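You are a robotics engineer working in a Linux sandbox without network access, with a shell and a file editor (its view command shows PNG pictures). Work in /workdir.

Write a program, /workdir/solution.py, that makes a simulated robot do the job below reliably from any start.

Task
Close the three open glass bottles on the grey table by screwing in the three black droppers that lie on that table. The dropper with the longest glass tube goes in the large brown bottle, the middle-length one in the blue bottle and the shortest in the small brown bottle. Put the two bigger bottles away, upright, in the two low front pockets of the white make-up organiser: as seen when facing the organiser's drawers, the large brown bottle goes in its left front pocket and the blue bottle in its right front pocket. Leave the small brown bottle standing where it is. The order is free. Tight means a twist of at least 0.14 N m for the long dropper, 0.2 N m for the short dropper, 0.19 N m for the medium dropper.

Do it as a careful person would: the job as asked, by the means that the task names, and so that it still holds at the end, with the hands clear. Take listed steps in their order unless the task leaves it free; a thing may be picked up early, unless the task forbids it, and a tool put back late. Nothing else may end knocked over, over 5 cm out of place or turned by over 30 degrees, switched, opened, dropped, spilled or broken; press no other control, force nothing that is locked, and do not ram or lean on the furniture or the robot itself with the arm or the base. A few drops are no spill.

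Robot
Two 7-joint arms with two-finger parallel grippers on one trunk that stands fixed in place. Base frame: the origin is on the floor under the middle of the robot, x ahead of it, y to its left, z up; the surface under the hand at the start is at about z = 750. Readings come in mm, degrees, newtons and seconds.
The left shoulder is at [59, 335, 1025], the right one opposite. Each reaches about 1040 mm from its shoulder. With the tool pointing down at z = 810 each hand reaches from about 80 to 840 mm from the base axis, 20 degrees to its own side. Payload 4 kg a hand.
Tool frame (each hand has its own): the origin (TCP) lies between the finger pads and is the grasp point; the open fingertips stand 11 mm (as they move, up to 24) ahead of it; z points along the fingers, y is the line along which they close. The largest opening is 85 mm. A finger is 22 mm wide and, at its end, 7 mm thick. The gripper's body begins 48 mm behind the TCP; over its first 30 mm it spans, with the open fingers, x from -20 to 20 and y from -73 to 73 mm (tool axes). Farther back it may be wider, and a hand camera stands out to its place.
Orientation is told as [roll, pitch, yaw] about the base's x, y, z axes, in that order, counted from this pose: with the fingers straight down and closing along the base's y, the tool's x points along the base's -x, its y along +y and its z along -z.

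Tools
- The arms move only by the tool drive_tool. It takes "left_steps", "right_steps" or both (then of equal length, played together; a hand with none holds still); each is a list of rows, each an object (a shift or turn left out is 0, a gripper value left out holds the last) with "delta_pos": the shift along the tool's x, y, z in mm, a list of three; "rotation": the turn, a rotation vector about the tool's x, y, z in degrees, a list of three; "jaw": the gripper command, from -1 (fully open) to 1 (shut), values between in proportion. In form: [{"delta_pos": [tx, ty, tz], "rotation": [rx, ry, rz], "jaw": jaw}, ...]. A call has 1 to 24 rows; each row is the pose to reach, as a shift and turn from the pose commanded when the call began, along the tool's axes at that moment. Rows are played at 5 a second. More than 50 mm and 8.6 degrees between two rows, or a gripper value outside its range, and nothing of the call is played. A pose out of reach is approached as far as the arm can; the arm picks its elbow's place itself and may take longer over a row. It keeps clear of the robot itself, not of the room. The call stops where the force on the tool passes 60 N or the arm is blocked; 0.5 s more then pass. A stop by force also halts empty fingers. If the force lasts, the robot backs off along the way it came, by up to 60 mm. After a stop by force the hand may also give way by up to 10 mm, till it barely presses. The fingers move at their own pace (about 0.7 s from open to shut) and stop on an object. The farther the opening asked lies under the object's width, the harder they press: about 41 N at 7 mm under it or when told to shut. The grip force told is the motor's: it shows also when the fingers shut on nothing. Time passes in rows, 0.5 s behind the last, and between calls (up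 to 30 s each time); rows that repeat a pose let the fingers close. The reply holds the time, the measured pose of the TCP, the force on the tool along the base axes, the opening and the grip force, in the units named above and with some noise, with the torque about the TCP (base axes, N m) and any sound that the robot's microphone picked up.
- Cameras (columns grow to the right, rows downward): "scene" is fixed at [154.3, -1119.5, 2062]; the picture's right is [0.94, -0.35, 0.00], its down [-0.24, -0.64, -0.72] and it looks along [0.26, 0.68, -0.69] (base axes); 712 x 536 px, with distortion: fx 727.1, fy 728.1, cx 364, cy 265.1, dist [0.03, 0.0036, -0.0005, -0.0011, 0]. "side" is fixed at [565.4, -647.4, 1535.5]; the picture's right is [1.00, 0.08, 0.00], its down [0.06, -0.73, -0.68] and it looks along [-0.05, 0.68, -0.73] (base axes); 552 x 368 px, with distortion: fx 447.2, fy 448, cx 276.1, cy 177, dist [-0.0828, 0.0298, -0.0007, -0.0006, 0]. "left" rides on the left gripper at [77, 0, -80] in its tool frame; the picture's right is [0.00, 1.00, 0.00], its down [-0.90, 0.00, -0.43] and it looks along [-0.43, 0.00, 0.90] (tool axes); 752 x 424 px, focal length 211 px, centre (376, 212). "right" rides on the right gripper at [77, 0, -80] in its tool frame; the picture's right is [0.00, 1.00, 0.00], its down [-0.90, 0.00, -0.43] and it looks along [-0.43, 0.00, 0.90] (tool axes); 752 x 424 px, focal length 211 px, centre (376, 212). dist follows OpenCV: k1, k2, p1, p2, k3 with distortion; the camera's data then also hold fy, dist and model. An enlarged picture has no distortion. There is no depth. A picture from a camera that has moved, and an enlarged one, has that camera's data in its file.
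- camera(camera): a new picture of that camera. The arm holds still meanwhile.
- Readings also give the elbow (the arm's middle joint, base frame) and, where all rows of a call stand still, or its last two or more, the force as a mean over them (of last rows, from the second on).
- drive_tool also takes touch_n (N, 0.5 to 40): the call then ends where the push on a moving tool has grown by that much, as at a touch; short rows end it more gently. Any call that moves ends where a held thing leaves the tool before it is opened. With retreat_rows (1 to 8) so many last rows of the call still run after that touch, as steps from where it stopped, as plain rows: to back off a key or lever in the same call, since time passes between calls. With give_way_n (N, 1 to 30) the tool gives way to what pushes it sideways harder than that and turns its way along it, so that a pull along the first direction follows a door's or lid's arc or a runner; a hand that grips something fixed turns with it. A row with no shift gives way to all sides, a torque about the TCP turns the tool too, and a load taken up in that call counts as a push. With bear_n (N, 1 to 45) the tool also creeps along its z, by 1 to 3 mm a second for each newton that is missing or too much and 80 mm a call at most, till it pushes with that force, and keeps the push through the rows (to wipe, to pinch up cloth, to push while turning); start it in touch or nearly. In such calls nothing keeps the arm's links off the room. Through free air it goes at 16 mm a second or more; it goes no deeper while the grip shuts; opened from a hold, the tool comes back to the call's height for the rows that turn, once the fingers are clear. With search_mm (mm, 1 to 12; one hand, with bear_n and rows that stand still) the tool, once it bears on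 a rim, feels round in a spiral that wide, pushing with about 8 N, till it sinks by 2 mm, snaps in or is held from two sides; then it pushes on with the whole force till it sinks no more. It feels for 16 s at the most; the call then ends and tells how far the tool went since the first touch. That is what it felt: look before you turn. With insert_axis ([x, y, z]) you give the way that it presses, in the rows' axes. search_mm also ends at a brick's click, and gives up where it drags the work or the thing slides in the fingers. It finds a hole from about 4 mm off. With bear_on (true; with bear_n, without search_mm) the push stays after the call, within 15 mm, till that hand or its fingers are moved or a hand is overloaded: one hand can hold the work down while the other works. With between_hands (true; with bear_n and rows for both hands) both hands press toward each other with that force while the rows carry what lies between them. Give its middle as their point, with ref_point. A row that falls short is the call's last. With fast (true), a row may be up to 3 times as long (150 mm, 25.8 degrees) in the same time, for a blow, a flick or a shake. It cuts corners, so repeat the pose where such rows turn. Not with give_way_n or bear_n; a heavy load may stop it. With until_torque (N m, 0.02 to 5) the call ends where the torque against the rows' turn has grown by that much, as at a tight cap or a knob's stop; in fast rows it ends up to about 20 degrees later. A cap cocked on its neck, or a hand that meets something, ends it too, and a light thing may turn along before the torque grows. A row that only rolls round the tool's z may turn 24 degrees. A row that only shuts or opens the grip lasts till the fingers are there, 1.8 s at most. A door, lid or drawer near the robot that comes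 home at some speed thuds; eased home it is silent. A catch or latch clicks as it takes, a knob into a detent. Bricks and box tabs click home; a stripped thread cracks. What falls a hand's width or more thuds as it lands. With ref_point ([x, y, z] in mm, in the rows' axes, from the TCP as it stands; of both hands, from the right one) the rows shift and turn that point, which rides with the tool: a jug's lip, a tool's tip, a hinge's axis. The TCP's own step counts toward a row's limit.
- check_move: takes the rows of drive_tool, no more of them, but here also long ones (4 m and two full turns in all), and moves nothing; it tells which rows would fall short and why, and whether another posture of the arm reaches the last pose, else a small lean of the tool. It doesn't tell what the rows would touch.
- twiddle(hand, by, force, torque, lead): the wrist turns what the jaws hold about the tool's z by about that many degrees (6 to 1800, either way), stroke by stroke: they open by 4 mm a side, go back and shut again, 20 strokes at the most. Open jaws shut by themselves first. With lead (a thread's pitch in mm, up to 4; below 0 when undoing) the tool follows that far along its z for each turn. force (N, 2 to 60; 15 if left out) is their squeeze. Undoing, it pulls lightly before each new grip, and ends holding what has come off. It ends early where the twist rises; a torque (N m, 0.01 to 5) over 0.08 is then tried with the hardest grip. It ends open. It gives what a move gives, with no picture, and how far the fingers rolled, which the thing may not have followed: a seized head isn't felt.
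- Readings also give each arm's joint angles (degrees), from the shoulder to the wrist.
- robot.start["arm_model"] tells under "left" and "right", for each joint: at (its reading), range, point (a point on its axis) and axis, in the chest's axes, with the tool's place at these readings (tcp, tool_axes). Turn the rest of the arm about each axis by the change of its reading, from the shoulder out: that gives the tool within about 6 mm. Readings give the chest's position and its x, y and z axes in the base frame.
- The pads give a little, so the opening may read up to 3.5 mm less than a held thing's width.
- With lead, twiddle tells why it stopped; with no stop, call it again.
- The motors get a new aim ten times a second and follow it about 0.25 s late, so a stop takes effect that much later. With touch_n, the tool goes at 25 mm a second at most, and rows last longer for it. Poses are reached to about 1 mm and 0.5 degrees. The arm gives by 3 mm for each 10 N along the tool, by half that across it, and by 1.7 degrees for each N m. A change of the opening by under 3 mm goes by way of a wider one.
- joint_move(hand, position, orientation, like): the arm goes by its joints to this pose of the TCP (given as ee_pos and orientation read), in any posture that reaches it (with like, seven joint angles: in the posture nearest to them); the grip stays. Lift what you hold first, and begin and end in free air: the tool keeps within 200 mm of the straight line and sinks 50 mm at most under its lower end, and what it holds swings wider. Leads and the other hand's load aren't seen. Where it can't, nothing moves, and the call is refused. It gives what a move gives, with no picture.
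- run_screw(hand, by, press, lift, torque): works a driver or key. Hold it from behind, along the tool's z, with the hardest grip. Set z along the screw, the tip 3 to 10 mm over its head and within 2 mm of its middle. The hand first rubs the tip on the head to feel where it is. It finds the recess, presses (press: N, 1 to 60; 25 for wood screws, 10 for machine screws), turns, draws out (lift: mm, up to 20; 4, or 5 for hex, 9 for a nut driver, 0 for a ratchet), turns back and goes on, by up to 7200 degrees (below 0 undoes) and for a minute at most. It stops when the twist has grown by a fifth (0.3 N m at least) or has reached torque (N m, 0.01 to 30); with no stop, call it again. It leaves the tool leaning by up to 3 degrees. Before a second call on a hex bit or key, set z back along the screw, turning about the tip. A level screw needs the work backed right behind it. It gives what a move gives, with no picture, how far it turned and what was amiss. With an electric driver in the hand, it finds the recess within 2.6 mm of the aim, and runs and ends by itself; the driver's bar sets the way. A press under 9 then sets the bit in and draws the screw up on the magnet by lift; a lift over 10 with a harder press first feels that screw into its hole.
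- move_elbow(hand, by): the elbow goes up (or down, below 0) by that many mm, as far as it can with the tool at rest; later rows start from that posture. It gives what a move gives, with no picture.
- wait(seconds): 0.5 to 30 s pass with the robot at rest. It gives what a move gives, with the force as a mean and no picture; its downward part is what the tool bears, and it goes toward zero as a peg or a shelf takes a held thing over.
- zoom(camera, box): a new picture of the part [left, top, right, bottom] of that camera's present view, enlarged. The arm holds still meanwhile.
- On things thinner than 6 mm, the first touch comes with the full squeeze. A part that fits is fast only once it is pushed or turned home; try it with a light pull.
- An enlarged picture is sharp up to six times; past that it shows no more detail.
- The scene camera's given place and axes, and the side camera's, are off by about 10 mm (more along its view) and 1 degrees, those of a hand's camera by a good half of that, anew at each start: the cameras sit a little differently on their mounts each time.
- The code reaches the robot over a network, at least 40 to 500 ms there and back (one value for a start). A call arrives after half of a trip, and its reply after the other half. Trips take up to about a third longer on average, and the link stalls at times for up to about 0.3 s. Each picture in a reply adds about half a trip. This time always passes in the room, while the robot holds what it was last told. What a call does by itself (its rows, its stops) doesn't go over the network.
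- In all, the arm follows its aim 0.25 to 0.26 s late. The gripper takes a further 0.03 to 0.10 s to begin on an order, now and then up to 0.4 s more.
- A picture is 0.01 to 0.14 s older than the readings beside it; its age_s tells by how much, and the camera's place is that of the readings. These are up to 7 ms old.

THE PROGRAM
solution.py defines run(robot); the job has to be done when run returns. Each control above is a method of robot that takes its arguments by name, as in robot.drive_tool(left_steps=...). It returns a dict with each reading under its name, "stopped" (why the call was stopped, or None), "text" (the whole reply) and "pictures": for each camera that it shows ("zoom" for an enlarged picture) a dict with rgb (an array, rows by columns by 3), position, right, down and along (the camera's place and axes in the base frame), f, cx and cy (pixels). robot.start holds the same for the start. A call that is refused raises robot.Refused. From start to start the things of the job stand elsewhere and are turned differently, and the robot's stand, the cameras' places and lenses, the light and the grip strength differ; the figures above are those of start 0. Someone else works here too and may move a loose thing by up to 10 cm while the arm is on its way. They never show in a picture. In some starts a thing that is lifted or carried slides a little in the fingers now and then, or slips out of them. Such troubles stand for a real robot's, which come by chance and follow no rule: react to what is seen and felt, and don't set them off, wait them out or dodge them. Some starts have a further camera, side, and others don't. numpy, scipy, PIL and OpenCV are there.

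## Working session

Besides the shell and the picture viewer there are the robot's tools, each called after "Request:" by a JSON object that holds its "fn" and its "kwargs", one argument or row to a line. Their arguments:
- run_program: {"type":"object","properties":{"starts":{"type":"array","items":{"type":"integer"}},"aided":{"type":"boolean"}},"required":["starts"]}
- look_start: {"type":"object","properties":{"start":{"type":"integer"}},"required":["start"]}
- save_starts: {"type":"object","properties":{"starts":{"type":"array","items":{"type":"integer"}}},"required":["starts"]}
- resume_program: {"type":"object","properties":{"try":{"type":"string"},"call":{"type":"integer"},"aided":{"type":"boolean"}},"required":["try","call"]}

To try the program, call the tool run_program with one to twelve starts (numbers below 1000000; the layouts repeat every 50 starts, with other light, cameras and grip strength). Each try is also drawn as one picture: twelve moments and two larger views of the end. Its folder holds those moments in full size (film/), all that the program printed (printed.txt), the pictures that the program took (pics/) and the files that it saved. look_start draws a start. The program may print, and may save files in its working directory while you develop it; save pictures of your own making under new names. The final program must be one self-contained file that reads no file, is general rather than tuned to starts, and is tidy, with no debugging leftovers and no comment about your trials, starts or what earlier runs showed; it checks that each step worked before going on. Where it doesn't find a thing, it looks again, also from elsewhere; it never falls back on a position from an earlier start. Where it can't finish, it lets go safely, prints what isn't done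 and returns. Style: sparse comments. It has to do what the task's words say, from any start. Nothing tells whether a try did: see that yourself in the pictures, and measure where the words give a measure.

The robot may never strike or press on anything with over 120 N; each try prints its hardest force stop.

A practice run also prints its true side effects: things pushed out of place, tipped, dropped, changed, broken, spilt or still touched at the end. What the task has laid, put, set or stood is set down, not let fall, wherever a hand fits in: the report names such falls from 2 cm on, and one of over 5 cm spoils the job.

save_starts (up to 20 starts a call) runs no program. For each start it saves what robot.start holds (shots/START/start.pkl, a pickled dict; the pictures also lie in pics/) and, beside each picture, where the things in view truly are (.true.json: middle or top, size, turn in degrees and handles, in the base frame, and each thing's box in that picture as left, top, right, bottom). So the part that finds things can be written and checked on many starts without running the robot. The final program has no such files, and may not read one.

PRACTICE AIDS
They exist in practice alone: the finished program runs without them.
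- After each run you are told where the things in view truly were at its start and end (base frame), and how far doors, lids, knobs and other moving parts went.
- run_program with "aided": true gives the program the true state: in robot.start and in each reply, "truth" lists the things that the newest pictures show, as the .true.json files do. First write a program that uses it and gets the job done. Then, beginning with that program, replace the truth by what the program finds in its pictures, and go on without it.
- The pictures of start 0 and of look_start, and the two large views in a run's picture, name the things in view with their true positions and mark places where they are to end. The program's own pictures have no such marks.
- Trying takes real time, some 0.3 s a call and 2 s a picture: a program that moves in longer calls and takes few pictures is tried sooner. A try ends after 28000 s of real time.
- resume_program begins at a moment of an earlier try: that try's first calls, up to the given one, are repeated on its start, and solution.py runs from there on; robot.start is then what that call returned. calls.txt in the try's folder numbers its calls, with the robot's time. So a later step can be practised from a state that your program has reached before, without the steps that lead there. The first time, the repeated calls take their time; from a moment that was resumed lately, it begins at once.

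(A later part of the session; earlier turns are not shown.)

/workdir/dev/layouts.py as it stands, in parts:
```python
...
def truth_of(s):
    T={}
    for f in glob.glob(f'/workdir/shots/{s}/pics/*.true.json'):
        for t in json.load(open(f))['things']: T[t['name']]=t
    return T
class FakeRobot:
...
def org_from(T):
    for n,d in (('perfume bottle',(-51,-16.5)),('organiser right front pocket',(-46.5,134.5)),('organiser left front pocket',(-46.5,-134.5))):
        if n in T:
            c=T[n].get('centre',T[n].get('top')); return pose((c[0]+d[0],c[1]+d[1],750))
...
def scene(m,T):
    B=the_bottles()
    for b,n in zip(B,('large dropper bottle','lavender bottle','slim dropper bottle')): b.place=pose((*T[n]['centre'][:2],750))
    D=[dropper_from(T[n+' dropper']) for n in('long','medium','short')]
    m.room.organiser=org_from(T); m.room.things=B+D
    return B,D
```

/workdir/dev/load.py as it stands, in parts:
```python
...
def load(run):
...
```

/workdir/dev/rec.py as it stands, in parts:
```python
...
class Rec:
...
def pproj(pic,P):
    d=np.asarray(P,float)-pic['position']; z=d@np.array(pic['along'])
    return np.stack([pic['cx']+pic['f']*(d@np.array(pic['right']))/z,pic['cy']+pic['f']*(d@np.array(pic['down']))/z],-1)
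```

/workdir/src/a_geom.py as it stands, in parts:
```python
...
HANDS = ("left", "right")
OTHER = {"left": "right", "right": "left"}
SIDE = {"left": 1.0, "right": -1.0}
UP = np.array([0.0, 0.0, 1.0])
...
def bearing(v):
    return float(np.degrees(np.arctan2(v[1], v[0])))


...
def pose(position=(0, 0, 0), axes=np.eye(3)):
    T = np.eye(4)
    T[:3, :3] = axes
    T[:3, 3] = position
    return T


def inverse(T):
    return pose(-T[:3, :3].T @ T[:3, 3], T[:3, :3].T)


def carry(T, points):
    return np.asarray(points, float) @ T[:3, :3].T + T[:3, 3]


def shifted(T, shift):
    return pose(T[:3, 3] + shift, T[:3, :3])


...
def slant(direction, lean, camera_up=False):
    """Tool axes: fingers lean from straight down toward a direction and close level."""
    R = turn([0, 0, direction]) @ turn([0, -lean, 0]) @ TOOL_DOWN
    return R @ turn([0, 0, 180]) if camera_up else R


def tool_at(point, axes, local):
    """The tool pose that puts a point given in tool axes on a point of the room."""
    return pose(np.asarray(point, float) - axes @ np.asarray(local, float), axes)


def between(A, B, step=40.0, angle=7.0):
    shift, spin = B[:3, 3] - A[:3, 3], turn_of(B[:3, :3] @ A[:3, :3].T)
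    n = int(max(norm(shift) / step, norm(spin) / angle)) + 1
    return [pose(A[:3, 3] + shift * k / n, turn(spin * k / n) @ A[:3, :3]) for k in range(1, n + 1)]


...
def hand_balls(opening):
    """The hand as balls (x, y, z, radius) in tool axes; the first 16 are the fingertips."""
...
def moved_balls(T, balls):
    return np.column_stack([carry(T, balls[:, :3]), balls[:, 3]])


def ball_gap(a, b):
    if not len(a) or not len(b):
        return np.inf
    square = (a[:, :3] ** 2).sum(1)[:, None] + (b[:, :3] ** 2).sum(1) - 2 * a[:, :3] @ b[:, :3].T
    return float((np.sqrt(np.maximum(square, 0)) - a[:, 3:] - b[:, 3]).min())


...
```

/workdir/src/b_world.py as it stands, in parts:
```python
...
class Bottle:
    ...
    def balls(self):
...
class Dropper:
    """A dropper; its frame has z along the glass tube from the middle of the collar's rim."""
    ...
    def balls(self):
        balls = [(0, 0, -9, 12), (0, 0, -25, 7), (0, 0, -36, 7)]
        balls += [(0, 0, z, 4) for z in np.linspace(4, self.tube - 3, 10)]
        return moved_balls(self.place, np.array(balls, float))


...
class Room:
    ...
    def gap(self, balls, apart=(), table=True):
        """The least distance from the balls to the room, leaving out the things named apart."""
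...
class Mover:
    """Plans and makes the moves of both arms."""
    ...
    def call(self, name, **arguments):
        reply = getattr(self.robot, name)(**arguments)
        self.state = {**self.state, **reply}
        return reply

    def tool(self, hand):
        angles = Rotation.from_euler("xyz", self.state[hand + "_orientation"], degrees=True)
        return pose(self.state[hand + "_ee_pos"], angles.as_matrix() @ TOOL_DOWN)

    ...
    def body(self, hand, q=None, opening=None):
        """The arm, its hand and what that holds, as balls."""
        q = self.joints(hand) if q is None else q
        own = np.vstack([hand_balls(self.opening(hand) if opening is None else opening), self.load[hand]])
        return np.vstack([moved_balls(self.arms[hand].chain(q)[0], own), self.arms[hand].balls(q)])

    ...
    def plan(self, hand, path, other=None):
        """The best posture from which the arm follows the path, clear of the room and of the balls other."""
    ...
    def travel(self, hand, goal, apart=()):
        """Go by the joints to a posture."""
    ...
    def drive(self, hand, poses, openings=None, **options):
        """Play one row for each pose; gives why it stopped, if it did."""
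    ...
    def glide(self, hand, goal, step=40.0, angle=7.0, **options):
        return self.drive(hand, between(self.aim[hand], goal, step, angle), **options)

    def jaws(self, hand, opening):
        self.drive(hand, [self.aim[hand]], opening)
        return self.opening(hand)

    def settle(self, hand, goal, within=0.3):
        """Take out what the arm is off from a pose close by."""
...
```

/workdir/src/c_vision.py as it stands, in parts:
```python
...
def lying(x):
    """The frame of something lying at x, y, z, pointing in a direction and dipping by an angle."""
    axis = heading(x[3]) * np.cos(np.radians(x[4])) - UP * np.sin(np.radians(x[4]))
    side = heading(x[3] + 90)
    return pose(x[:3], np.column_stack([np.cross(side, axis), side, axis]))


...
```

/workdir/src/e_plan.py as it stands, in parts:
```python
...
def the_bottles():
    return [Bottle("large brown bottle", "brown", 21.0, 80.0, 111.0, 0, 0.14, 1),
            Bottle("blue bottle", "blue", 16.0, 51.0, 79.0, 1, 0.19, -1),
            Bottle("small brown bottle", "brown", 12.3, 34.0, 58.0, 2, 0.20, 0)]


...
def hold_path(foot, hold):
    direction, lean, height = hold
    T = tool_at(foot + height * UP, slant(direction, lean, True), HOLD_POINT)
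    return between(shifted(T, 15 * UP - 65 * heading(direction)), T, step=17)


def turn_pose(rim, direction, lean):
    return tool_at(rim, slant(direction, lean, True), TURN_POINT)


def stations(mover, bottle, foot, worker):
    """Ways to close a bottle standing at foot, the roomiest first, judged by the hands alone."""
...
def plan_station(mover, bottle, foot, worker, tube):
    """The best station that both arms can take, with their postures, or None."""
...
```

```bash
cd /workdir; cat src/c_vision.py
```

```text
# ---------------------------------------------------------------- pictures and outlines

def solid(profile):
    """Points on a convex body of revolution round z, from (z, radius) pairs."""
    a = np.arange(40) * np.pi / 20
    return np.vstack([np.column_stack([r * np.cos(a), r * np.sin(a), np.full(40, float(z))]) for z, r in profile])


def box_corners(low, high):
    return np.array(list(itertools.product(*zip(low, high))), float)


HEAD = [solid([(0, 10.05), (-0.6, 10.45), (-16.1, 10.25), (-17.2, 9.45)]),
        solid([(-17.2, 7.55), (-18.5, 7.45), (-19.4, 6.45)]),
        solid([(-19.4, 4.95), (-24.9, 5.1)]),
        solid([(-24.9, 5.1), (-29.9, 5.8), (-33.8, 5.95), (-36.8, 5.55), (-38.5, 4.35), (-39.4, 1.95)])]
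CAMERA_PLACE = np.array([77.0, 0.0, -80.0])
COLLAR_RADIUS = 10.5
TUBE_RADIUS = 3.0


class View:
    """A picture with its camera; mount is the camera's correction, shared by all views of that camera."""

    def __init__(self, picture, mount, hand=None, tool=None, opening=85.0):
        self.rgb = np.asarray(picture["rgb"], np.float32)
        self.grey = self.rgb.mean(2)
        axes = np.column_stack([picture[k] for k in ("right", "down", "along")])
        self.given = pose(carry(tool, CAMERA_PLACE), Rotation.from_matrix(axes).as_matrix())
        self.f, self.centre = float(picture["f"]), np.array([picture["cx"], picture["cy"]], float) - 0.5
        self.mount, self.hand, self.tool, self.opening = mount, hand, tool, opening
        self.maps = {}

    def camera(self, mount=None):
        mount = self.mount if mount is None else mount
        return self.given @ pose(mount[:3], turn(mount[3:6]))

    def project(self, points, mount=None):
        p = carry(inverse(self.camera(mount)), points)
        return self.centre + self.f * p[..., :2] / np.maximum(p[..., 2:], 1.0)

    def rays(self, pixels):
        xy = (np.asarray(pixels, float) - self.centre) / self.f
        return np.concatenate([xy, np.ones_like(xy[..., :1])], -1) @ self.camera()[:3, :3].T

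    def on_level(self, pixels, z):
        eye, rays = self.camera()[:3, 3], self.rays(pixels)
        return eye + rays * (z - eye[2]) / np.minimum(rays[..., 2:], -1e-3)

    def scale(self, point):
        """Pixels to a millimetre at a point."""
        return self.f / max(carry(inverse(self.camera()), point)[2], 1.0)

    def inside(self, pixels, border=2):
        size = np.array(self.grey.shape[::-1])
        return ((pixels >= border) & (pixels <= size - 1 - border)).all(-1)

    def paint(self, parts, grow=0):
        mask = np.zeros(self.grey.shape, np.uint8)
        for part in parts:
            if carry(inverse(self.camera()), part)[:, 2].min() > 5:
                hull = cv2.convexHull(np.round(np.clip(self.project(part), -3e4, 3e4) * 8).astype(np.int32))
                cv2.fillConvexPoly(mask, hull, 1, shift=3)
        return cv2.dilate(mask, np.ones((2 * grow + 1,) * 2, np.uint8)) if grow else mask

    def map(self, kind):
        if kind not in self.maps:
            self.maps[kind] = getattr(self, "_" + kind)()
        return self.maps[kind]

    def _fingers(self):
        """Where the camera's own hand may stand in the picture."""
        if self.hand is None:
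            return np.zeros(self.grey.shape, np.uint8)
        tip, half = finger_reach(self.opening), self.opening / 2
        parts = [box_corners((-20, -42, -75), (20, 42, -47))]
        for s in (-1, 1):
            parts += [box_corners((-12, s * (half - 1), tip - 40), (12, s * (half + 15), tip + 1)),
                      np.vstack([box_corners((-19, s * (half - 1), tip - 55), (19, s * (half + 33), tip - 40)),
                                 box_corners((-19, s * 8, -78), (19, s * 76, -68))])]
        return self.paint([carry(self.tool, p) for p in parts], grow=int(self.f / 40))

    def _dark(self):
        """0 on the table, 1 on what is black."""
        size = int(np.clip(self.f / 3, 30, 400))
        small = cv2.resize(self.grey, None, fx=16 / size, fy=16 / size, interpolation=cv2.INTER_AREA)
        ground = cv2.morphologyEx(small, cv2.MORPH_CLOSE, np.ones((13, 13), np.uint8))
        ground = cv2.resize(cv2.blur(ground, (3, 3)), self.grey.shape[::-1])
        share = self.grey / np.maximum(ground, 20)
        return np.clip(-np.log(share + 0.12) / 1.5, 0, 1)


def sample(image, pixels):
    pixels = np.asarray(pixels, np.float32)
    return ndimage.map_coordinates(image, [pixels[..., 1], pixels[..., 0]], order=1, mode="nearest")


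def outline(view, place, parts, spacing):
    """Points of a thing (in its own frame) that lie on its outline, with their pixels and outward normals."""
    hulls = []
    for part in parts:
        uv = view.project(carry(place, part))
        order = cv2.convexHull(uv.astype(np.float32), returnPoints=False).ravel()
        edge = np.roll(uv[order], -1, 0) - uv[order]
        length = np.linalg.norm(edge, axis=1) + 1e-9
        hulls.append((uv[order], part[order], edge, length, edge[:, ::-1] * (1, -1) / length[:, None]))
    found = []
    for k, (uv, points, edge, length, normal) in enumerate(hulls):
        ends = np.cumsum(length)
        along = np.arange(spacing / 2, ends[-1], spacing)
        i = np.searchsorted(ends, along)
        part = 1 - ((ends[i] - along) / length[i])[:, None]
        at = uv[i] + part * edge[i]
        keep = np.ones(len(i), bool)
        for j, (corners, _, _, _, sides) in enumerate(hulls):
            if j != k:
                keep &= (((at + spacing / 2 * normal[i])[:, None] - corners) * sides).sum(2).max(1) > spacing / 4
        found.append((points[i] + part * (np.roll(points, -1, 0)[i] - points[i]), at, normal[i], keep))
    points, at, normal, keep = (np.concatenate(column) for column in zip(*found))
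    return points[keep], at[keep], normal[keep]


def find_edges(view, image, at, normal, reach, least, hidden=None):
    """Along each normal, the nearest strong fall of the image: its offset, and whether there is one."""
    steps = np.arange(-reach - 1, reach + 1.01, 0.5)
    line = sample(image, at[:, None] + steps[:, None] * normal[:, None])
    fall = -ndimage.gaussian_filter1d(line, 1.6, axis=1, order=1, mode="nearest") * 2
    k = 1 + (fall * (1 - 0.4 * (steps / (reach + 1)) ** 2))[:, 1:-1].argmax(1)
    a, b, c = (fall[np.arange(len(k)), k + d] for d in (-1, 0, 1))
    offset = steps[k] + 0.25 * np.clip((a - c) / np.minimum(a - 2 * b + c, -1e-9), -2, 2)
    seen = view.inside(at, 3) & (sample(view.map("fingers"), at) == 0)
    if hidden is not None:
        seen &= sample(hidden, at) == 0
    return offset, seen & (b > least) & (b >= a) & (b >= c), seen


class Trace:
    """The edges found along the outline of a thing in one view."""

    def __init__(self, view, place, parts, kind, reach, hidden=None, least=0.06):
        scale = view.scale(place[:3, 3])
        points, at, normal = outline(view, place, parts, max(1.5, scale))
        offset, good, seen = find_edges(view, view.map(kind), at, normal, max(1.5, reach * scale), least, hidden)
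        self.view, self.points, self.normal = view, points[good], normal[good]
        self.edges = (at + offset[:, None] * normal)[good]
        self.spread = 0.25 + 0.06 * scale
        self.seen = seen.mean() if len(seen) else 0.0
        self.match = (good & (np.abs(offset) < 0.7 + 0.3 * scale)).sum() / max(seen.sum(), 1)

    def misfit(self, place, mount=None, swell=0.0):
        apart = self.view.project(carry(place, self.points), mount) - self.edges
        return ((apart * self.normal).sum(1) + swell) / self.spread


def robust_fit(misfit, x, prior, softness=1.0):
    """Least squares that gives little weight to stray edges; prior holds the rows that always count."""
    x = np.array(x, float)
    for _ in range(4):
        r, p = misfit(x), prior(x)
        weight = np.concatenate([1 / np.sqrt(1 + (r / softness) ** 2), np.ones(len(p))])
        both = np.concatenate([r, p])
        J = np.column_stack([(np.concatenate([misfit(x + d), prior(x + d)]) - both) / 1e-2 for d in np.eye(len(x)) * 1e-2])
        x -= np.linalg.lstsq(J * weight[:, None], both * weight, rcond=None)[0]
    return x


# ---------------------------------------------------------------- droppers

def lying(x):
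    """The frame of something lying at x, y, z, pointing in a direction and dipping by an angle."""
    axis = heading(x[3]) * np.cos(np.radians(x[4])) - UP * np.sin(np.radians(x[4]))
    side = heading(x[3] + 90)
    return pose(x[:3], np.column_stack([np.cross(side, axis), side, axis]))


def lying_values(place):
    axis = place[:3, 2]
    return np.array([*place[:3, 3], bearing(axis), -np.degrees(np.arcsin(axis[2]))])


def resting(x, table, doubt=0.05):
    """How far a dropper's values are from lying on the table."""
    return np.array([(x[2] - table - COLLAR_RADIUS) / doubt, (x[4] - 1.0) / 1.0])


def fit_head(views, place, table, doubt=0.05, reaches=(4, 3, 2, 1, 1)):
    """Fit a lying dropper's black head to the views; gives its frame and the share of its outline that matches."""
    x = lying_values(place)
    for reach in reaches:
        traces = [Trace(v, lying(x), HEAD, "dark", reach) for v in views]
        start = x.copy()
        x = robust_fit(lambda y: np.concatenate([t.misfit(lying(y)) for t in traces]), x,
                       lambda y: np.concatenate([resting(y, table, doubt), (y - start) / 20]), reach)
    traces = [Trace(v, lying(x), HEAD, "dark", 1) for v in views]
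    return lying(x), min(t.match * min(1.0, t.seen / 0.75) for t in traces)


def find_heads(view, table, doubt=0.05):
    """The frames of the dropper heads that lie on the table in this view."""
    mask = cv2.morphologyEx((view.map("dark") > 0.6).astype(np.uint8), cv2.MORPH_CLOSE, np.ones((3, 3), np.uint8))
    thin = max(3, int(view.f / 100))
    mask = cv2.morphologyEx(mask, cv2.MORPH_OPEN, np.ones((thin, thin), np.uint8))
    count, labels, stats, middles = cv2.connectedComponentsWithStats(mask)
    heads = []
    for k in range(1, count):
        middle = view.on_level(middles[k], table + COLLAR_RADIUS)
        scale = view.scale(middle)
        if not (200 < middle[0] < 1050 and abs(middle[1]) < 650 and scale > 0.35
                and 250 < stats[k, 4] / scale ** 2 < 1600 and max(stats[k, 2:4]) < 90 * scale):
            continue
        blob = labels == k
        best = (0.5, None)
        for direction in range(0, 360, 15):
            place = lying([*(middle + 15.5 * heading(direction)), direction, 0])
            model = view.paint([carry(place, p) for p in HEAD]) > 0
            overlap = (model & blob).sum() / (model | blob).sum()
            best = max(best, (overlap, place), key=lambda b: b[0])
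        if best[1] is not None:
            place, match = fit_head([view], best[1], table, doubt)
            if match > (0.55 if view.f > 300 else 0.3):
                heads.append(place)
    return heads


def calibrate(views, sightings, table):
    """Fit the mounts of the hand cameras and the table's height to the heads seen from many sides.

    sightings holds, for each head, its frame in each view that shows it. Gives the table's height
    and the share of the outlines that matches.
    """
    mounts = {v.hand: v.mount for v in views}
    hands = list(mounts)
    first = 6 * len(hands) + 2
    x = np.concatenate([mounts[h] for h in hands] + [[table, 0.0]]
                       + [lying_values(next(iter(s.values()))) for s in sightings])
    pairs = [(k, v) for k, s in enumerate(sightings) for v in s]

    def head(y, k):
        return y[first + 5 * k:first + 5 * k + 5]

    def misfit(y):
        places = [lying(head(y, k)) for k in range(len(sightings))]
        return np.concatenate([t.misfit(places[k], y[6 * hands.index(v.hand):][:6], y[first - 1])
                               for (k, v), t in zip(pairs, traces)])

    def prior(y):
        rows = [y[6 * i:6 * i + 6] / (3, 3, 3, 0.4, 0.4, 0.4) for i in range(len(hands))]
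        rows += [[(y[first - 2] - table) / 3, y[first - 1] / 0.2]]
        return np.concatenate(rows + [resting(head(y, k), y[first - 2]) for k in range(len(sightings))])

    traces = [Trace(v, sightings[k][v], HEAD, "dark", 1) for k, v in pairs]
    for softness in (100, 10, 3, 1, 1):
        x = robust_fit(misfit, x, prior, softness)
        for i, h in enumerate(hands):
            mounts[h][:] = x[6 * i:6 * i + 6]
        if softness < 10:
            traces = [Trace(v, lying(head(x, k)), HEAD, "dark", 1.5) for k, v in pairs]
    return x[first - 2], [t.match for t in traces], x
```

```bash
cd /workdir; cat dev/rec.py dev/load.py dev/env.py dev/layouts.py dev/t10.py dev/x_calib.py dev/t3.py
```

```text
import pickle as _pk, time as _tm
np.set_printoptions(precision=1,suppress=True,linewidth=200)
class Rec:
    def __init__(s,robot):
        s._r=robot; s.start=robot.start; s.Refused=robot.Refused; s.n=0; s.truth={}; s.f=open('rec.pkl','wb'); s.put('start',{},robot.start)
    def put(s,name,k,r):
        for t in r.get('truth',[]) or []: s.truth[t['name']]=t
        d={a:b for a,b in r.items() if a!='pictures'}
        d['pictures']={c:{a:(cv2.imencode('.png',b)[1] if a=='rgb' else b) for a,b in p.items()} for c,p in r.get('pictures',{}).items()}
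        _pk.dump((s.n,name,k,d),s.f); s.f.flush()
    def __getattr__(s,name):
        def f(**k):
            r=getattr(s._r,name)(**k); s.n+=1; s.put(name,k,r); return r
        return f
def look_pose(target,direction,lean,dist,camera_up=False):
    R=slant(direction,lean,camera_up); al=R@np.array([-.43,0,.903])
    return tool_at(np.array(target)-al*dist,R,(77,0,-80))
def pproj(pic,P):
    d=np.asarray(P,float)-pic['position']; z=d@np.array(pic['along'])
    return np.stack([pic['cx']+pic['f']*(d@np.array(pic['right']))/z,pic['cy']+pic['f']*(d@np.array(pic['down']))/z],-1)
import pickle,cv2,numpy as np
def load(run):
    out=[]
    with open(f'/workdir/runs/{run}/rec.pkl','rb') as f:
        while True:
            try: n,name,k,d=pickle.load(f)
            except EOFError: break
            for p in d['pictures'].values(): p['rgb']=cv2.imdecode(p['rgb'],1)
            out.append((n,name,k,d))
    return out
import sys,glob,time,os; sys.path.insert(0,'/workdir/dev'); sys.path.insert(0,'/workdir')
for _f in sorted(glob.glob('/workdir/src/[a-z]_*.py')): exec(compile(open(_f).read(),_f,'exec'))
from load import *; from mont import mont
np.set_printoptions(precision=2,suppress=True,linewidth=200)
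def views_of(run,mounts=None,kinds=('camera','zoom')):
    mounts=mounts or {h:np.zeros(6) for h in HANDS}; st={}; V=[]; truth={}
    for n,name,k,d in load(run):
        st.update(d)
        for t in d.get('truth',[]) or []: truth[t['name']]=t
        if name in kinds:
            for c,p in d['pictures'].items():
                h=k.get('camera',c)
                if h not in HANDS: continue
                T=pose(st[h+'_ee_pos'],Rotation.from_euler('xyz',st[h+'_orientation'],degrees=True).as_matrix()@TOOL_DOWN)
                v=View(p,mounts[h],h,T,st[h+'_width']); v.n=n; v.truth=dict(truth); v.state=dict(st); V.append(v)
    return V,mounts,truth
def bgr(v,g=0.7): return np.ascontiguousarray((255*(v.rgb[:,:,::-1]/255.)**g).astype(np.uint8))
def dots(im,uv,c=(0,255,0),s=1):
    for u in np.asarray(uv).reshape(-1,2):
        if abs(u).max()<1e4: cv2.circle(im,(int(round((u[0]+.5)*s-.5)),int(round((u[1]+.5)*s-.5))),0,c,-1)
import json
def truth_of(s):
    T={}
    for f in glob.glob(f'/workdir/shots/{s}/pics/*.true.json'):
        for t in json.load(open(f))['things']: T[t['name']]=t
    return T
class FakeRobot:
    def __init__(s,n): s.start=pickle.load(open(f'/workdir/shots/{n}/start.pkl','rb'))
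def org_from(T):
    for n,d in (('perfume bottle',(-51,-16.5)),('organiser right front pocket',(-46.5,134.5)),('organiser left front pocket',(-46.5,-134.5))):
        if n in T:
            c=T[n].get('centre',T[n].get('top')); return pose((c[0]+d[0],c[1]+d[1],750))
def dropper_from(t):
    L=t['size'][2]; tube=L-39.4; d=t['yaw']+90; dip=90-t['tilt']
    P=lying([*t['centre'],d,dip]); P[:3,3]-=P[:3,2]*(tube-39.4)/2; P[2,3]=760.5
    return Dropper(P,tube,t['name'])
def scene(m,T):
    B=the_bottles()
    for b,n in zip(B,('large dropper bottle','lavender bottle','slim dropper bottle')): b.place=pose((*T[n]['centre'][:2],750))
    D=[dropper_from(T[n+' dropper']) for n in('long','medium','short')]
    m.room.organiser=org_from(T); m.room.things=B+D
    return B,D
exec(open('/workdir/dev/env.py').read()); exec(open('/workdir/dev/layouts.py').read())
for s in range(30):
    T=truth_of(s)
    if org_from(T) is None: continue
    m=Mover(FakeRobot(s)); B,D=scene(m,T); o=f'{s:2d}'; t=time.time()
    for i,gone,w in ((0,[],'left'),(0,[1],'left'),(1,[],'right'),(1,[0],'right'),(2,[0,1],'left'),(2,[0,1],'right')):
        m.room.things=[B[k] for k in range(3) if k not in gone]+[D[k] for k in range(3) if k not in gone+[i]]
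        st=plan_station(m,B[i],B[i].place[:3,3],w,D[i].tube)
        o+=' | '+('-'*20 if st is None else f'{st.hold[0]:3.0f} {st.hold[1]:.0f} {st.first:3.0f} {st.stroke:.0f} {st.lean:.0f} {st.ease:3.0f}')
    print(o,round(time.time()-t,1))
def run(robot):
    r=Rec(robot); m=Mover(r)
    C=lambda n:np.array(r.truth[n]['centre'])
    heads=[C('long dropper')+(-44,0,4),C('short dropper')+(4,17,0),C('medium dropper')+(-28,0,0)]
    def go(h,T):
        b=m.plan(h,[T],m.body(OTHER[h]))
        if b is None: print('no plan',h,T[:3,3]); return False
        try: m.travel(h,b[1][0])
        except Trouble as e: print(e); return False
        return True
    def zoom(h,P,w,hh=None):
        T=m.tool(h); c=T@pose((77,0,-80),np.array([[0,1,0],[-.903,0,-.43],[-.43,0,.903]]).T)
        p=carry(inverse(c),P); u=376+211*p[0]/p[2]; v=212+211*p[1]/p[2]
        if p[2]<50 or not(30<u<722 and 25<v<300): return
        a=max(62,w/2*211/p[2]); b=max(35,(hh or w)/2*211/p[2])
        m.call('zoom',camera=h,box=[int(max(0,u-a)),int(max(0,v-b)),int(min(752,u+a)),int(min(424,v+b))])
    rest=lambda h:go(h,pose((400,SIDE[h]*340,1020),slant(SIDE[h]*50,0)))
    for h in HANDS: rest(h)
    for h in HANDS:
        s=SIDE[h]; mid=(heads[1]+heads[0 if s>0 else 2])/2
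        for d,l,dist,up in ((0,-10,250,0),(0,30,240,0),(90*s,0,250,0),(170*s,0,250,0),(0,45,240,1),(-70*s,45,220,1)):
            if go(h,look_pose(mid,d,l,dist,up)):
                m.call('camera',camera=h)
                for P in heads: zoom(h,P,75)
        B=[C(n) for n in('large dropper bottle','slim dropper bottle','lavender bottle')]
        for d,l,dist in ((-25*s,75,260),(0,50,280)):
            if go(h,look_pose(B[1]+(0,s*30,30),d,l,dist,1)):
                m.call('camera',camera=h)
                for P,w in zip(B,(140,90,110)): zoom(h,P,w)
                zoom(h,B[1]+(150,0,40),460,260)
        rest(h)
exec(open('/workdir/dev/env.py').read())
for run in sys.argv[1:]:
    V,M,T=views_of(run)
    S=[]; miss=[]
    t=time.time(); cnt={h:0 for h in HANDS}
    for v in V:
        if v.f<300: cnt[v.hand]+=1
        v.k=cnt[v.hand]
        if v.k>6 or v.f<300: continue
        hs=find_heads(v,750.,3.)
        if not hs: miss.append(v)
        for h in hs:
            for s in S:
                if norm(next(iter(s.values()))[:3,3]-h[:3,3])<25: s[v]=h; break
            else: S.append({v:h})
    print(run,time.time()-t,[len(s) for s in S],'missed',[v.n for v in miss])
    if miss: mont([bgr(v) for v in miss],4,f'v/miss{run}.png',0.5)
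    S=[s for s in S if len(s)>2]
    def cal(sel):
        for h in HANDS: M[h][:]=0
        SS=[{v:h for v,h in s.items() if sel(v)} for s in S]; SS=[s for s in SS if s]
        t=time.time(); tb,ma,x=calibrate([v for v in V if sel(v)],SS,750.)
        print(M['left'],M['right'],round(tb,2),np.mean(ma).round(2),np.min(ma).round(2),round(time.time()-t,1),x[-16:-10]); return x
    cal(lambda v:v.hand=='left');cal(lambda v:v.hand=='right');cal(lambda v:v.k in(1,3,5));cal(lambda v:v.k in(1,2,5));cal(lambda v:v.k in(1,5,6));cal(lambda v:v.k in(1,2,4,6)); x=cal(lambda v:True)
    pickle.dump((M,x[-15:].reshape(3,5)),open(f'runs/{run}/cal.pkl','wb'))
```

View /workdir/start0/pics/000_side.png

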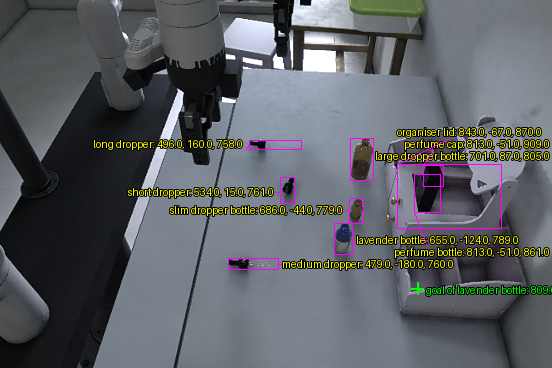

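```bash
cd /workdir; cat > dev/t11.py <<'E'
exec(open('/workdir/dev/env.py').read()); exec(open('/workdir/dev/layouts.py').read())
for s in range(30):
    T=truth_of(s)
    if org_from(T) is None: print(s,'no org'); continue
    m=Mover(FakeRobot(s)); B,D=scene(m,T)
    print(s,[b.place[:2,3].round() for b in B],m.room.organiser[:2,3].round(),[d.place[:2,3].round() for d in D], 'side' in m.state['pictures'])
b=hand_balls(38.6)
for lean,h in ((65,21),(70,27),(60,20),(55,20),(75,30)):
    T=hold_path(np.zeros(3),(0,lean,h))[-1]; w=moved_balls(T,b); z=w[:,2]-w[:,3]
    print(lean,h,z[:16].min(),z[16:].min(),b[16:][z[16:].argmin()])
E
python3 dev/t11.py
```

```text
0 [array([701.,  87.]), array([ 655., -124.]), array([686., -44.])] [762. -68.] [array([471., 160.]), array([ 470., -180.]), array([534.,  14.])] True
1 [array([729., 129.]), array([ 669., -105.]), array([726.,  61.])] [813.  20.] [array([521., 110.]), array([ 521., -230.]), array([584., -36.])] True
2 [array([789., -14.]), array([ 741., -254.]), array([ 797., -136.])] [ 862. -182.] [array([571., 110.]), array([ 570., -230.]), array([634., -36.])] True
3 [array([722., 151.]), array([ 705., -117.]), array([726.,  28.])] [813. -14.] [array([521., 110.]), array([ 520., -230.]), array([584., -36.])] True
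4 no org
5 [array([672., 110.]), array([654., -39.]), array([694.,  57.])] [763.  38.] [array([471., 160.]), array([ 470., -180.]), array([534.,  14.])] True
6 [array([731., 102.]), array([ 690., -163.]), array([711., -54.])] [812. -80.] [array([521., 210.]), array([ 521., -130.]), array([584.,  64.])] True
7 no org
8 [array([659., 258.]), array([630.,  11.]), array([665., 179.])] [763. 130.] [array([471., 210.]), array([ 471., -130.]), array([534.,  64.])] True
9 no org
10 [array([722., 268.]), array([661., -22.]), array([704., 131.])] [813. 104.] [array([521., 210.]), array([ 521., -130.]), array([584.,  64.])] True
11 [array([707., 165.]), array([670., -96.]), array([705.,  60.])] [791.  18.] [array([571., 210.]), array([ 571., -130.]), array([634.,  64.])] True
12 [array([709., 136.]), array([ 666., -112.]), array([709.,  13.])] [813. -12.] [array([521., 110.]), array([ 521., -230.]), array([584., -36.])] True
13 [array([662.,  24.]), array([ 618., -199.]), array([ 676., -118.])] [ 762. -160.] [array([471., 160.]), array([ 470., -180.]), array([534.,  14.])] True
14 [array([774.,   8.]), array([ 718., -214.]), array([760., -69.])] [ 862. -126.] [array([571., 110.]), array([ 570., -230.]), array([634., -36.])] True
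15 [array([712.,  97.]), array([ 660., -115.]), array([713.,   4.])] [812. -40.] [array([521., 210.]), array([ 521., -130.]), array([584.,  64.])] True
16 [array([717., 156.]), array([ 672., -117.]), array([713.,  58.])] [812.  18.] [array([521., 160.]), array([ 520., -180.]), array([584.,  14.])] True
17 [array([722., -40.]), array([ 684., -250.]), array([ 705., -162.])] [ 812. -204.] [array([521., 110.]), array([ 520., -230.]), array([584., -36.])] True
18 no org
19 [array([731., 185.]), array([680., -53.]), array([742., 127.])] [813.  66.] [array([521., 160.]), array([ 520., -180.]), array([584.,  14.])] True
20 [array([689.,  47.]), array([ 648., -155.]), array([703., -72.])] [ 762. -134.] [array([471., 110.]), array([ 470., -230.]), array([534., -36.])] True
21 [array([688.,   4.]), array([ 660., -200.]), array([ 676., -109.])] [ 762. -150.] [array([471., 110.]), array([ 470., -230.]), array([534., -36.])] True
22 [array([784., 261.]), array([754., -19.]), array([780., 133.])] [862.  80.] [array([571., 210.]), array([ 571., -130.]), array([634.,  64.])] True
23 [array([664.,  28.]), array([ 614., -154.]), array([657., -63.])] [762. -88.] [array([471., 160.]), array([ 470., -180.]), array([534.,  14.])] True
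24 [array([772.,  50.]), array([ 712., -188.]), array([753., -53.])] [ 862. -114.] [array([571., 110.]), array([ 570., -230.]), array([634., -36.])] True
25 [array([715., 145.]), array([677., -57.]), array([722.,  71.])] [813.  10.] [array([521., 160.]), array([ 520., -180.]), array([584.,  14.])] True
26 no org
27 [array([713.,  15.]), array([ 693., -197.]), array([ 734., -104.])] [ 812. -158.] [array([521., 160.]), array([ 520., -180.]), array([584.,  14.])] True
28 [array([707., 129.]), array([ 650., -123.]), array([710.,   6.])] [812. -34.] [array([521., 210.]), array([ 521., -130.]), array([584.,  64.])] True
29 [array([679.,  96.]), array([ 620., -138.]), array([661.,  13.])] [764. -32.] [array([521., 160.]), array([ 520., -180.]), array([584.,  14.])] True
65 21 6.974919283478366 11.591067066124197 [-45.  -5. -95.  13.]
70 27 13.378897645017638 7.625947113829355 [-45.  -5. -95.  13.]
60 20 5.628211329959786 20.030135118606474 [ -8.   -28.3  -21.92   9.  ]
55 20 5.341412441336171 22.753437326159997 [ -8.   -28.3  -21.92   9.  ]
75 30 16.837071895317493 0.709337552756601 [-45.  -5. -95.  13.]
```

```bash
cd /workdir; cat > dev/t11.py <<'E'
exec(open('/workdir/dev/env.py').read()); exec(open('/workdir/dev/layouts.py').read())
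s=0
T=truth_of(s); m=Mover(FakeRobot(s)); B,D=scene(m,T); m.room.things=[B[2]]
b=B[2]; foot=b.place[:3,3]; rim=foot+(b.height-SKIRT)*UP
forearm = np.array([(0, 0, -z, 48) for z in (250, 280, 310)])
working = np.vstack([hand_balls(LOOSE), forearm]); holding = np.vstack([hand_balls(2 * b.radius), forearm])
for d in range(-100,31,10):
    T=turn_pose(rim,d,45); w=moved_balls(T,working)
    print(d,round(m.room.gap(w,[b]),1),round(m.room.gap(w,[b],False),1),[round(ball_gap(w[16:],moved_balls(hold_path(foot,(hd,65,21))[-1],holding)[16:]),1) for hd in (20,40,60,80)])
for hd in (0,20,40,60,80):
    way=np.vstack([moved_balls(T, hand_balls(38)) for T in hold_path(foot,(hd,65,21))]); print(hd,m.room.gap(way,[b],False),m.room.gap(way[16:],[b]))
print(len(stations(m,b,foot,'left')))
for e,st in stations(m,b,foot,'left')[:10]: print(e,st.__dict__,m.plan(st.holder, hold_path(foot, st.hold)) is None)
E
python3 dev/t11.py
```

```text
-100 -2.9 -2.9 [18.6, 28.5, 38.7, 45.7]
-90 8.0 8.0 [12.9, 23.2, 34.1, 42.4]
-80 19.6 19.6 [9.1, 18.6, 28.5, 38.7]
-70 25.3 25.3 [7.9, 12.9, 23.2, 34.1]
-60 27.5 27.5 [8.4, 9.1, 18.6, 28.5]
-50 30.3 30.3 [4.8, 7.9, 12.9, 23.2]
-40 33.7 33.7 [1.2, 8.4, 9.1, 18.6]
-30 37.4 37.4 [-7.7, 4.8, 7.9, 12.9]
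-20 41.3 41.3 [-10.8, 1.2, 8.4, 9.1]
-10 42.9 44.4 [-19.2, -7.7, 4.8, 7.9]
0 40.6 40.6 [-31.5, -10.8, 1.2, 8.4]
10 37.0 37.0 [-33.8, -19.2, -7.7, 4.8]
20 33.6 33.6 [-32.5, -31.5, -10.8, 1.2]
30 30.5 30.5 [-33.8, -33.8, -19.2, -7.7]
0 36.898799800548545 6.943006202117431
20 28.86701205953159 6.943006202117431
40 22.841408140892895 6.943006202117431
60 19.663620789111672 6.943006202117431
80 5.833801320583802 5.833801320583802
0
```

```bash
cd /workdir; python3 - <<'E'
import sys; sys.path.insert(0,'dev')
from load import *
import glob
for run in ('005_start0','006_start0','007_start0'):
    try: L=load(run)
    except Exception as e: print(run,e); continue
    seen=set()
    for n,name,k,d in L:
        if name not in seen:
            seen.add(name); print(run,n,name,list(d['pictures']),[x for x in d if x!='pictures'] if name=='drive_tool' else '', d['text'][:900] if name=='drive_tool' else '')
L=load('008_start0')
for t in L[0][3]['truth']: print(t)
E
ls runs/008_start0; head -5 runs/008_start0/calls.txt
```

```text
005_start0 0 start ['scene', 'right', 'left', 'side']  
005_start0 1 joint_move []  
005_start0 10 camera ['left']  
006_start0 0 start ['scene', 'right', 'left', 'side']  
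007_start0 0 start ['scene', 'right', 'left', 'side']  
007_start0 1 joint_move []  
007_start0 4 camera ['left']  
007_start0 23 zoom ['zoom']  
{'name': 'large dropper bottle', 'centre': [701.0, 87.0, 805.0], 'size': [42.0, 42.0, 111.0], 'yaw': -22.0, 'tilt': 0, 'foot_top_z': [750.0, 861.0]}
{'name': 'lavender bottle', 'centre': [655.0, -124.0, 789.0], 'size': [32.0, 32.0, 79.0], 'yaw': -72.0, 'tilt': 0, 'foot_top_z': [750.0, 829.0]}
{'name': 'slim dropper bottle', 'centre': [686.0, -44.0, 779.0], 'size': [25.0, 25.0, 58.0], 'yaw': 50.0, 'tilt': 0, 'foot_top_z': [750.0, 808.0]}
{'name': 'organiser right front pocket', 'top': [809.0, -202.0, 757.0], 'size': [104.0, 74.0], 'yaw': -90.0}
{'name': 'long dropper', 'centre': [496.0, 160.0, 758.0], 'size': [21.0, 21.0, 129.0], 'yaw': -90.0, 'tilt': 85, 'foot_top_z': [742.0, 774.0]}
{'name': 'short dropper', 'centre': [534.0, 15.0, 761.0], 'size': [21.0, 21.0, 76.0], 'yaw': 165.0, 'tilt': 90, 'foot_top_z': [747.0, 775.0]}
{'name': 'medium dropper', 'centre': [479.0, -180.0, 760.0], 'size': [21.0, 21.0, 97.0], 'yaw': -90.0, 'tilt': 90, 'foot_top_z': [750.0, 771.0]}
{'name': 'perfume cap', 'centre': [813.0, -51.0, 909.0], 'size': [27.0, 26.0, 30.0], 'yaw': -82.0, 'tilt': 0, 'foot_top_z': [894.0, 924.0]}
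{'name': 'perfume bottle', 'centre': [813.0, -51.0, 861.0], 'size': [38.0, 29.0, 84.0], 'yaw': -82.0, 'tilt': 0, 'foot_top_z': [818.0, 903.0]}
{'name': 'organiser lid', 'centre': [843.0, -67.0, 870.0], 'handles': [[757.0, -69.0, 870.0]], 'moves': 'turns', 'axis': [0.0, 1.0, 0.0], 'pivot': [932.0, -67.0, 870.0], 'now': -0.0, 'shut_open': [0.0, 67.0]}
cal.pkl
calls.txt
film
film.png
pics
printed.txt
rec.pkl
solution.py
1 2.4 s joint_move
2 4.6 s joint_move
3 7.3 s joint_move
4 7.4 s camera
5 7.6 s zoom
```

```bash
cd /workdir; cat > dev/aid.py <<'E'
import pickle as _p
def dev_mover(robot):
    r=Rec(robot)
    if 'arm_model' not in r.start:
        s0=_p.load(open('/workdir/shots/0/start.pkl','rb'))
        r.start={**{k:v for k,v in s0.items() if k in('arm_model',)},**r.start}
        for k in s0:
            if k not in r.start and k!='pictures': r.start[k]=s0[k]
    return r,Mover(r)
def org_from(T):
    for n,d in (('perfume bottle',(-51,-16.5)),('organiser right front pocket',(-46.5,134.5)),('organiser left front pocket',(-46.5,-134.5))):
        if n in T:
            c=T[n].get('centre',T[n].get('top')); return pose((c[0]+d[0],c[1]+d[1],750))
def dropper_from(t):
    L=t['size'][2]; tube=L-39.4; d=t['yaw']+90; dip=90-t['tilt']
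    P=lying([*t['centre'],d,dip]); P[:3,3]-=P[:3,2]*(tube-39.4)/2; P[2,3]=760.5
    return Dropper(P,tube,t['name'])
BN=('large dropper bottle','lavender bottle','slim dropper bottle'); DN=('long dropper','medium dropper','short dropper')
def scene(m,T):
    B=the_bottles()
    for b,n in zip(B,BN): b.place=pose((*T[n]['centre'][:2],750))
    D=[dropper_from(T[n]) for n in DN]
    m.room.organiser=org_from(T); m.room.things=B+D
    return B,D
def say(m,h,tag=''):
    s=m.state; print(m.robot.n,tag,'t',s['time'],h,'pos',np.array(s[h+'_ee_pos']),'F',np.array(s[h+'_contact_force']),'T',np.round(s[h+'_ft_torque'],3).tolist(),'w',s[h+'_width'],'g',s[h+'_gripper_force'],'stop',s['stopped'])
def peek(m,cam,P,w=120):
    pic=m.robot.start['pictures'][cam] if cam in('side','scene') and cam in m.robot.start['pictures'] else m.call('camera',camera=cam)['pictures'][cam]
    u,v=pproj(pic,P); z=(np.array(P)-pic['position'])@np.array(pic['along']); a=w/2*pic['f']/z
    H,W=pic['rgb'].shape[:2]
    try: return m.call('zoom',camera=cam,box=[int(max(0,u-a)),int(max(0,v-a)),int(min(W,u+a)),int(min(H,v+a))])
    except m.robot.Refused as e: print('peek',e)
def tru(m,*names):
    for n in names:
        t=m.robot.truth.get(n); print('   ',n,t['centre'],'yaw',t['yaw'],'tilt',t['tilt'],{k:v for k,v in t.items() if k not in('name','centre','yaw','tilt','size')})
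E
cat > dev/x_1.py <<'E'
PICK_POINT=np.array([-3.9,0,26.1])
def run(robot):
    r,m=dev_mover(robot); B,D=scene(m,r.truth)
    def go(h,T):
        m.travel(h,m.plan(h,[T],m.body(OTHER[h]))[1][0])
    for h in HANDS: go(h,pose((400,SIDE[h]*340,1020),slant(SIDE[h]*50,0)))
    i=0; w='left'; d=D[i]; b=B[i]
    st=plan_station(m,b,b.place[:3,3],w,d.tube); print({k:v for k,v in st.__dict__.items() if k not in('holding','working')})
    rim=d.place[:3,3]; dr=bearing(d.place[:3,2])
    G=tool_at(rim,slant(dr,45),PICK_POINT)
    path=between(shifted(G,80*UP),G,20)
    p=m.plan(w,path,m.body(OTHER[w])); print(p[0],p[1][0],p[1][-1])
    m.jaws(w,40); print(m.state['text'])
    m.travel(w,p[1][0]); say(m,w,'over')
    m.glide(w,shifted(G,8*UP)); m.settle(w,shifted(G,8*UP)); say(m,w,'near')
    m.glide(w,shifted(m.aim[w],-8*UP),touch_n=3); say(m,w,'down'); print(m.state['text'])
    m.jaws(w,0); say(m,w,'shut'); print(m.state['text'])
    peek(m,'side',rim,200); tru(m,DN[i])
    m.glide(w,shifted(m.aim[w],80*UP)); say(m,w,'up')
    m.call('camera',camera=w); peek(m,'side',rim+80*UP,200); tru(m,DN[i])
    inhand=inverse(G)@d.place; m.load[w]=moved_balls(inhand,Dropper(np.eye(4),d.tube).balls()); d.place=None
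    m.travel(w,st.working[0]); say(m,w,'upright')
    m.call('camera',camera=w); peek(m,'side',m.tool(w)[:3,3]-50*UP,200); tru(m,DN[i]); print(carry(m.tool(w),PICK_POINT))
    h=OTHER[w]
    m.jaws(h,2*b.radius+14)
    m.travel(h,st.holding[0]); say(m,h,'holder')
    path=hold_path(b.place[:3,3],st.hold)
    m.drive(h,path); m.settle(h,path[-1]); say(m,h,'at')
    m.jaws(h,0); say(m,h,'shut')
    m.call('camera',camera=h); peek(m,'side',b.place[:3,3]+100*UP,250); tru(m,DN[i],BN[i])
E
cat > build.sh <<'E'
#!/bin/bash
cd /workdir; cat src/a_geom.py src/b_world.py src/c_vision.py src/e_plan.py dev/rec.py dev/aid.py "$@" > solution.py
E
chmod +x build.sh; ./build.sh dev/x_1.py
```

```text
(no output)
```

Request:
{"fn": "run_program", "kwargs": {
  "starts": [0],
  "aided": true
}}

```text
start 0: the program crashed; ended at 5 s after 2 calls; force stops 0; side effects: none; picture: runs/009_start0/film.png
truly, at the start (base frame, mm): large dropper bottle middle [701.0, 87.0, 805.0], turned -22.0 degrees; lavender bottle middle [655.0, -124.0, 789.0], turned -72.0 degrees; slim dropper bottle middle [686.0, -44.0, 779.0], turned 50.0 degrees; organiser right front pocket top [809.0, -202.0, 757.0], turned -90.0 degrees; long dropper middle [496.0, 160.0, 758.0], turned -90.0 degrees; short dropper middle [534.0, 15.0, 761.0], turned 165.0 degrees; medium dropper middle [479.0, -180.0, 760.0], turned -90.0 degrees; perfume cap middle [813.0, -51.0, 909.0], turned -82.0 degrees; perfume bottle middle [813.0, -51.0, 861.0], turned -82.0 degrees; organiser lid middle [843.0, -67.0, 870.0], turned to -0.0 degrees (shut 0.0, open 67.0)
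truly, at the end (base frame, mm): large dropper bottle middle [701.0, 87.0, 805.0], turned -22.0 degrees; lavender bottle middle [655.0, -124.0, 789.0], turned -72.0 degrees; slim dropper bottle middle [686.0, -44.0, 779.0], turned 50.0 degrees; organiser left front pocket top [809.0, 67.0, 757.0], turned -90.0 degrees; organiser right front pocket top [809.0, -202.0, 757.0], turned -90.0 degrees; medium dropper middle [479.0, -180.0, 760.0], turned -90.0 degrees; long dropper middle [496.0, 160.0, 758.0], turned -90.0 degrees; short dropper middle [534.0, 15.0, 761.0], turned 165.0 degrees
truly, parts that move: organiser lid turns from 0 (shut) to 67 (open) degrees: -0 at the start, -0 to -0 on the way, -0 at the end
{'worker': 'left', 'holder': 'right', 'hold': (np.float64(40.0), 78.0, 68.0), 'lean': 45.0, 'first': np.float64(-50.0), 'stroke': 50.0, 'ease': np.float64(28.964380318957907)}
Traceback (most recent call last):
  File "solution.py", line 864, in run
    p=m.plan(w,path,m.body(OTHER[w])); print(p[0],p[1][0],p[1][-1])
                                             ~^^^
TypeError: 'NoneType' object is not subscriptable
```

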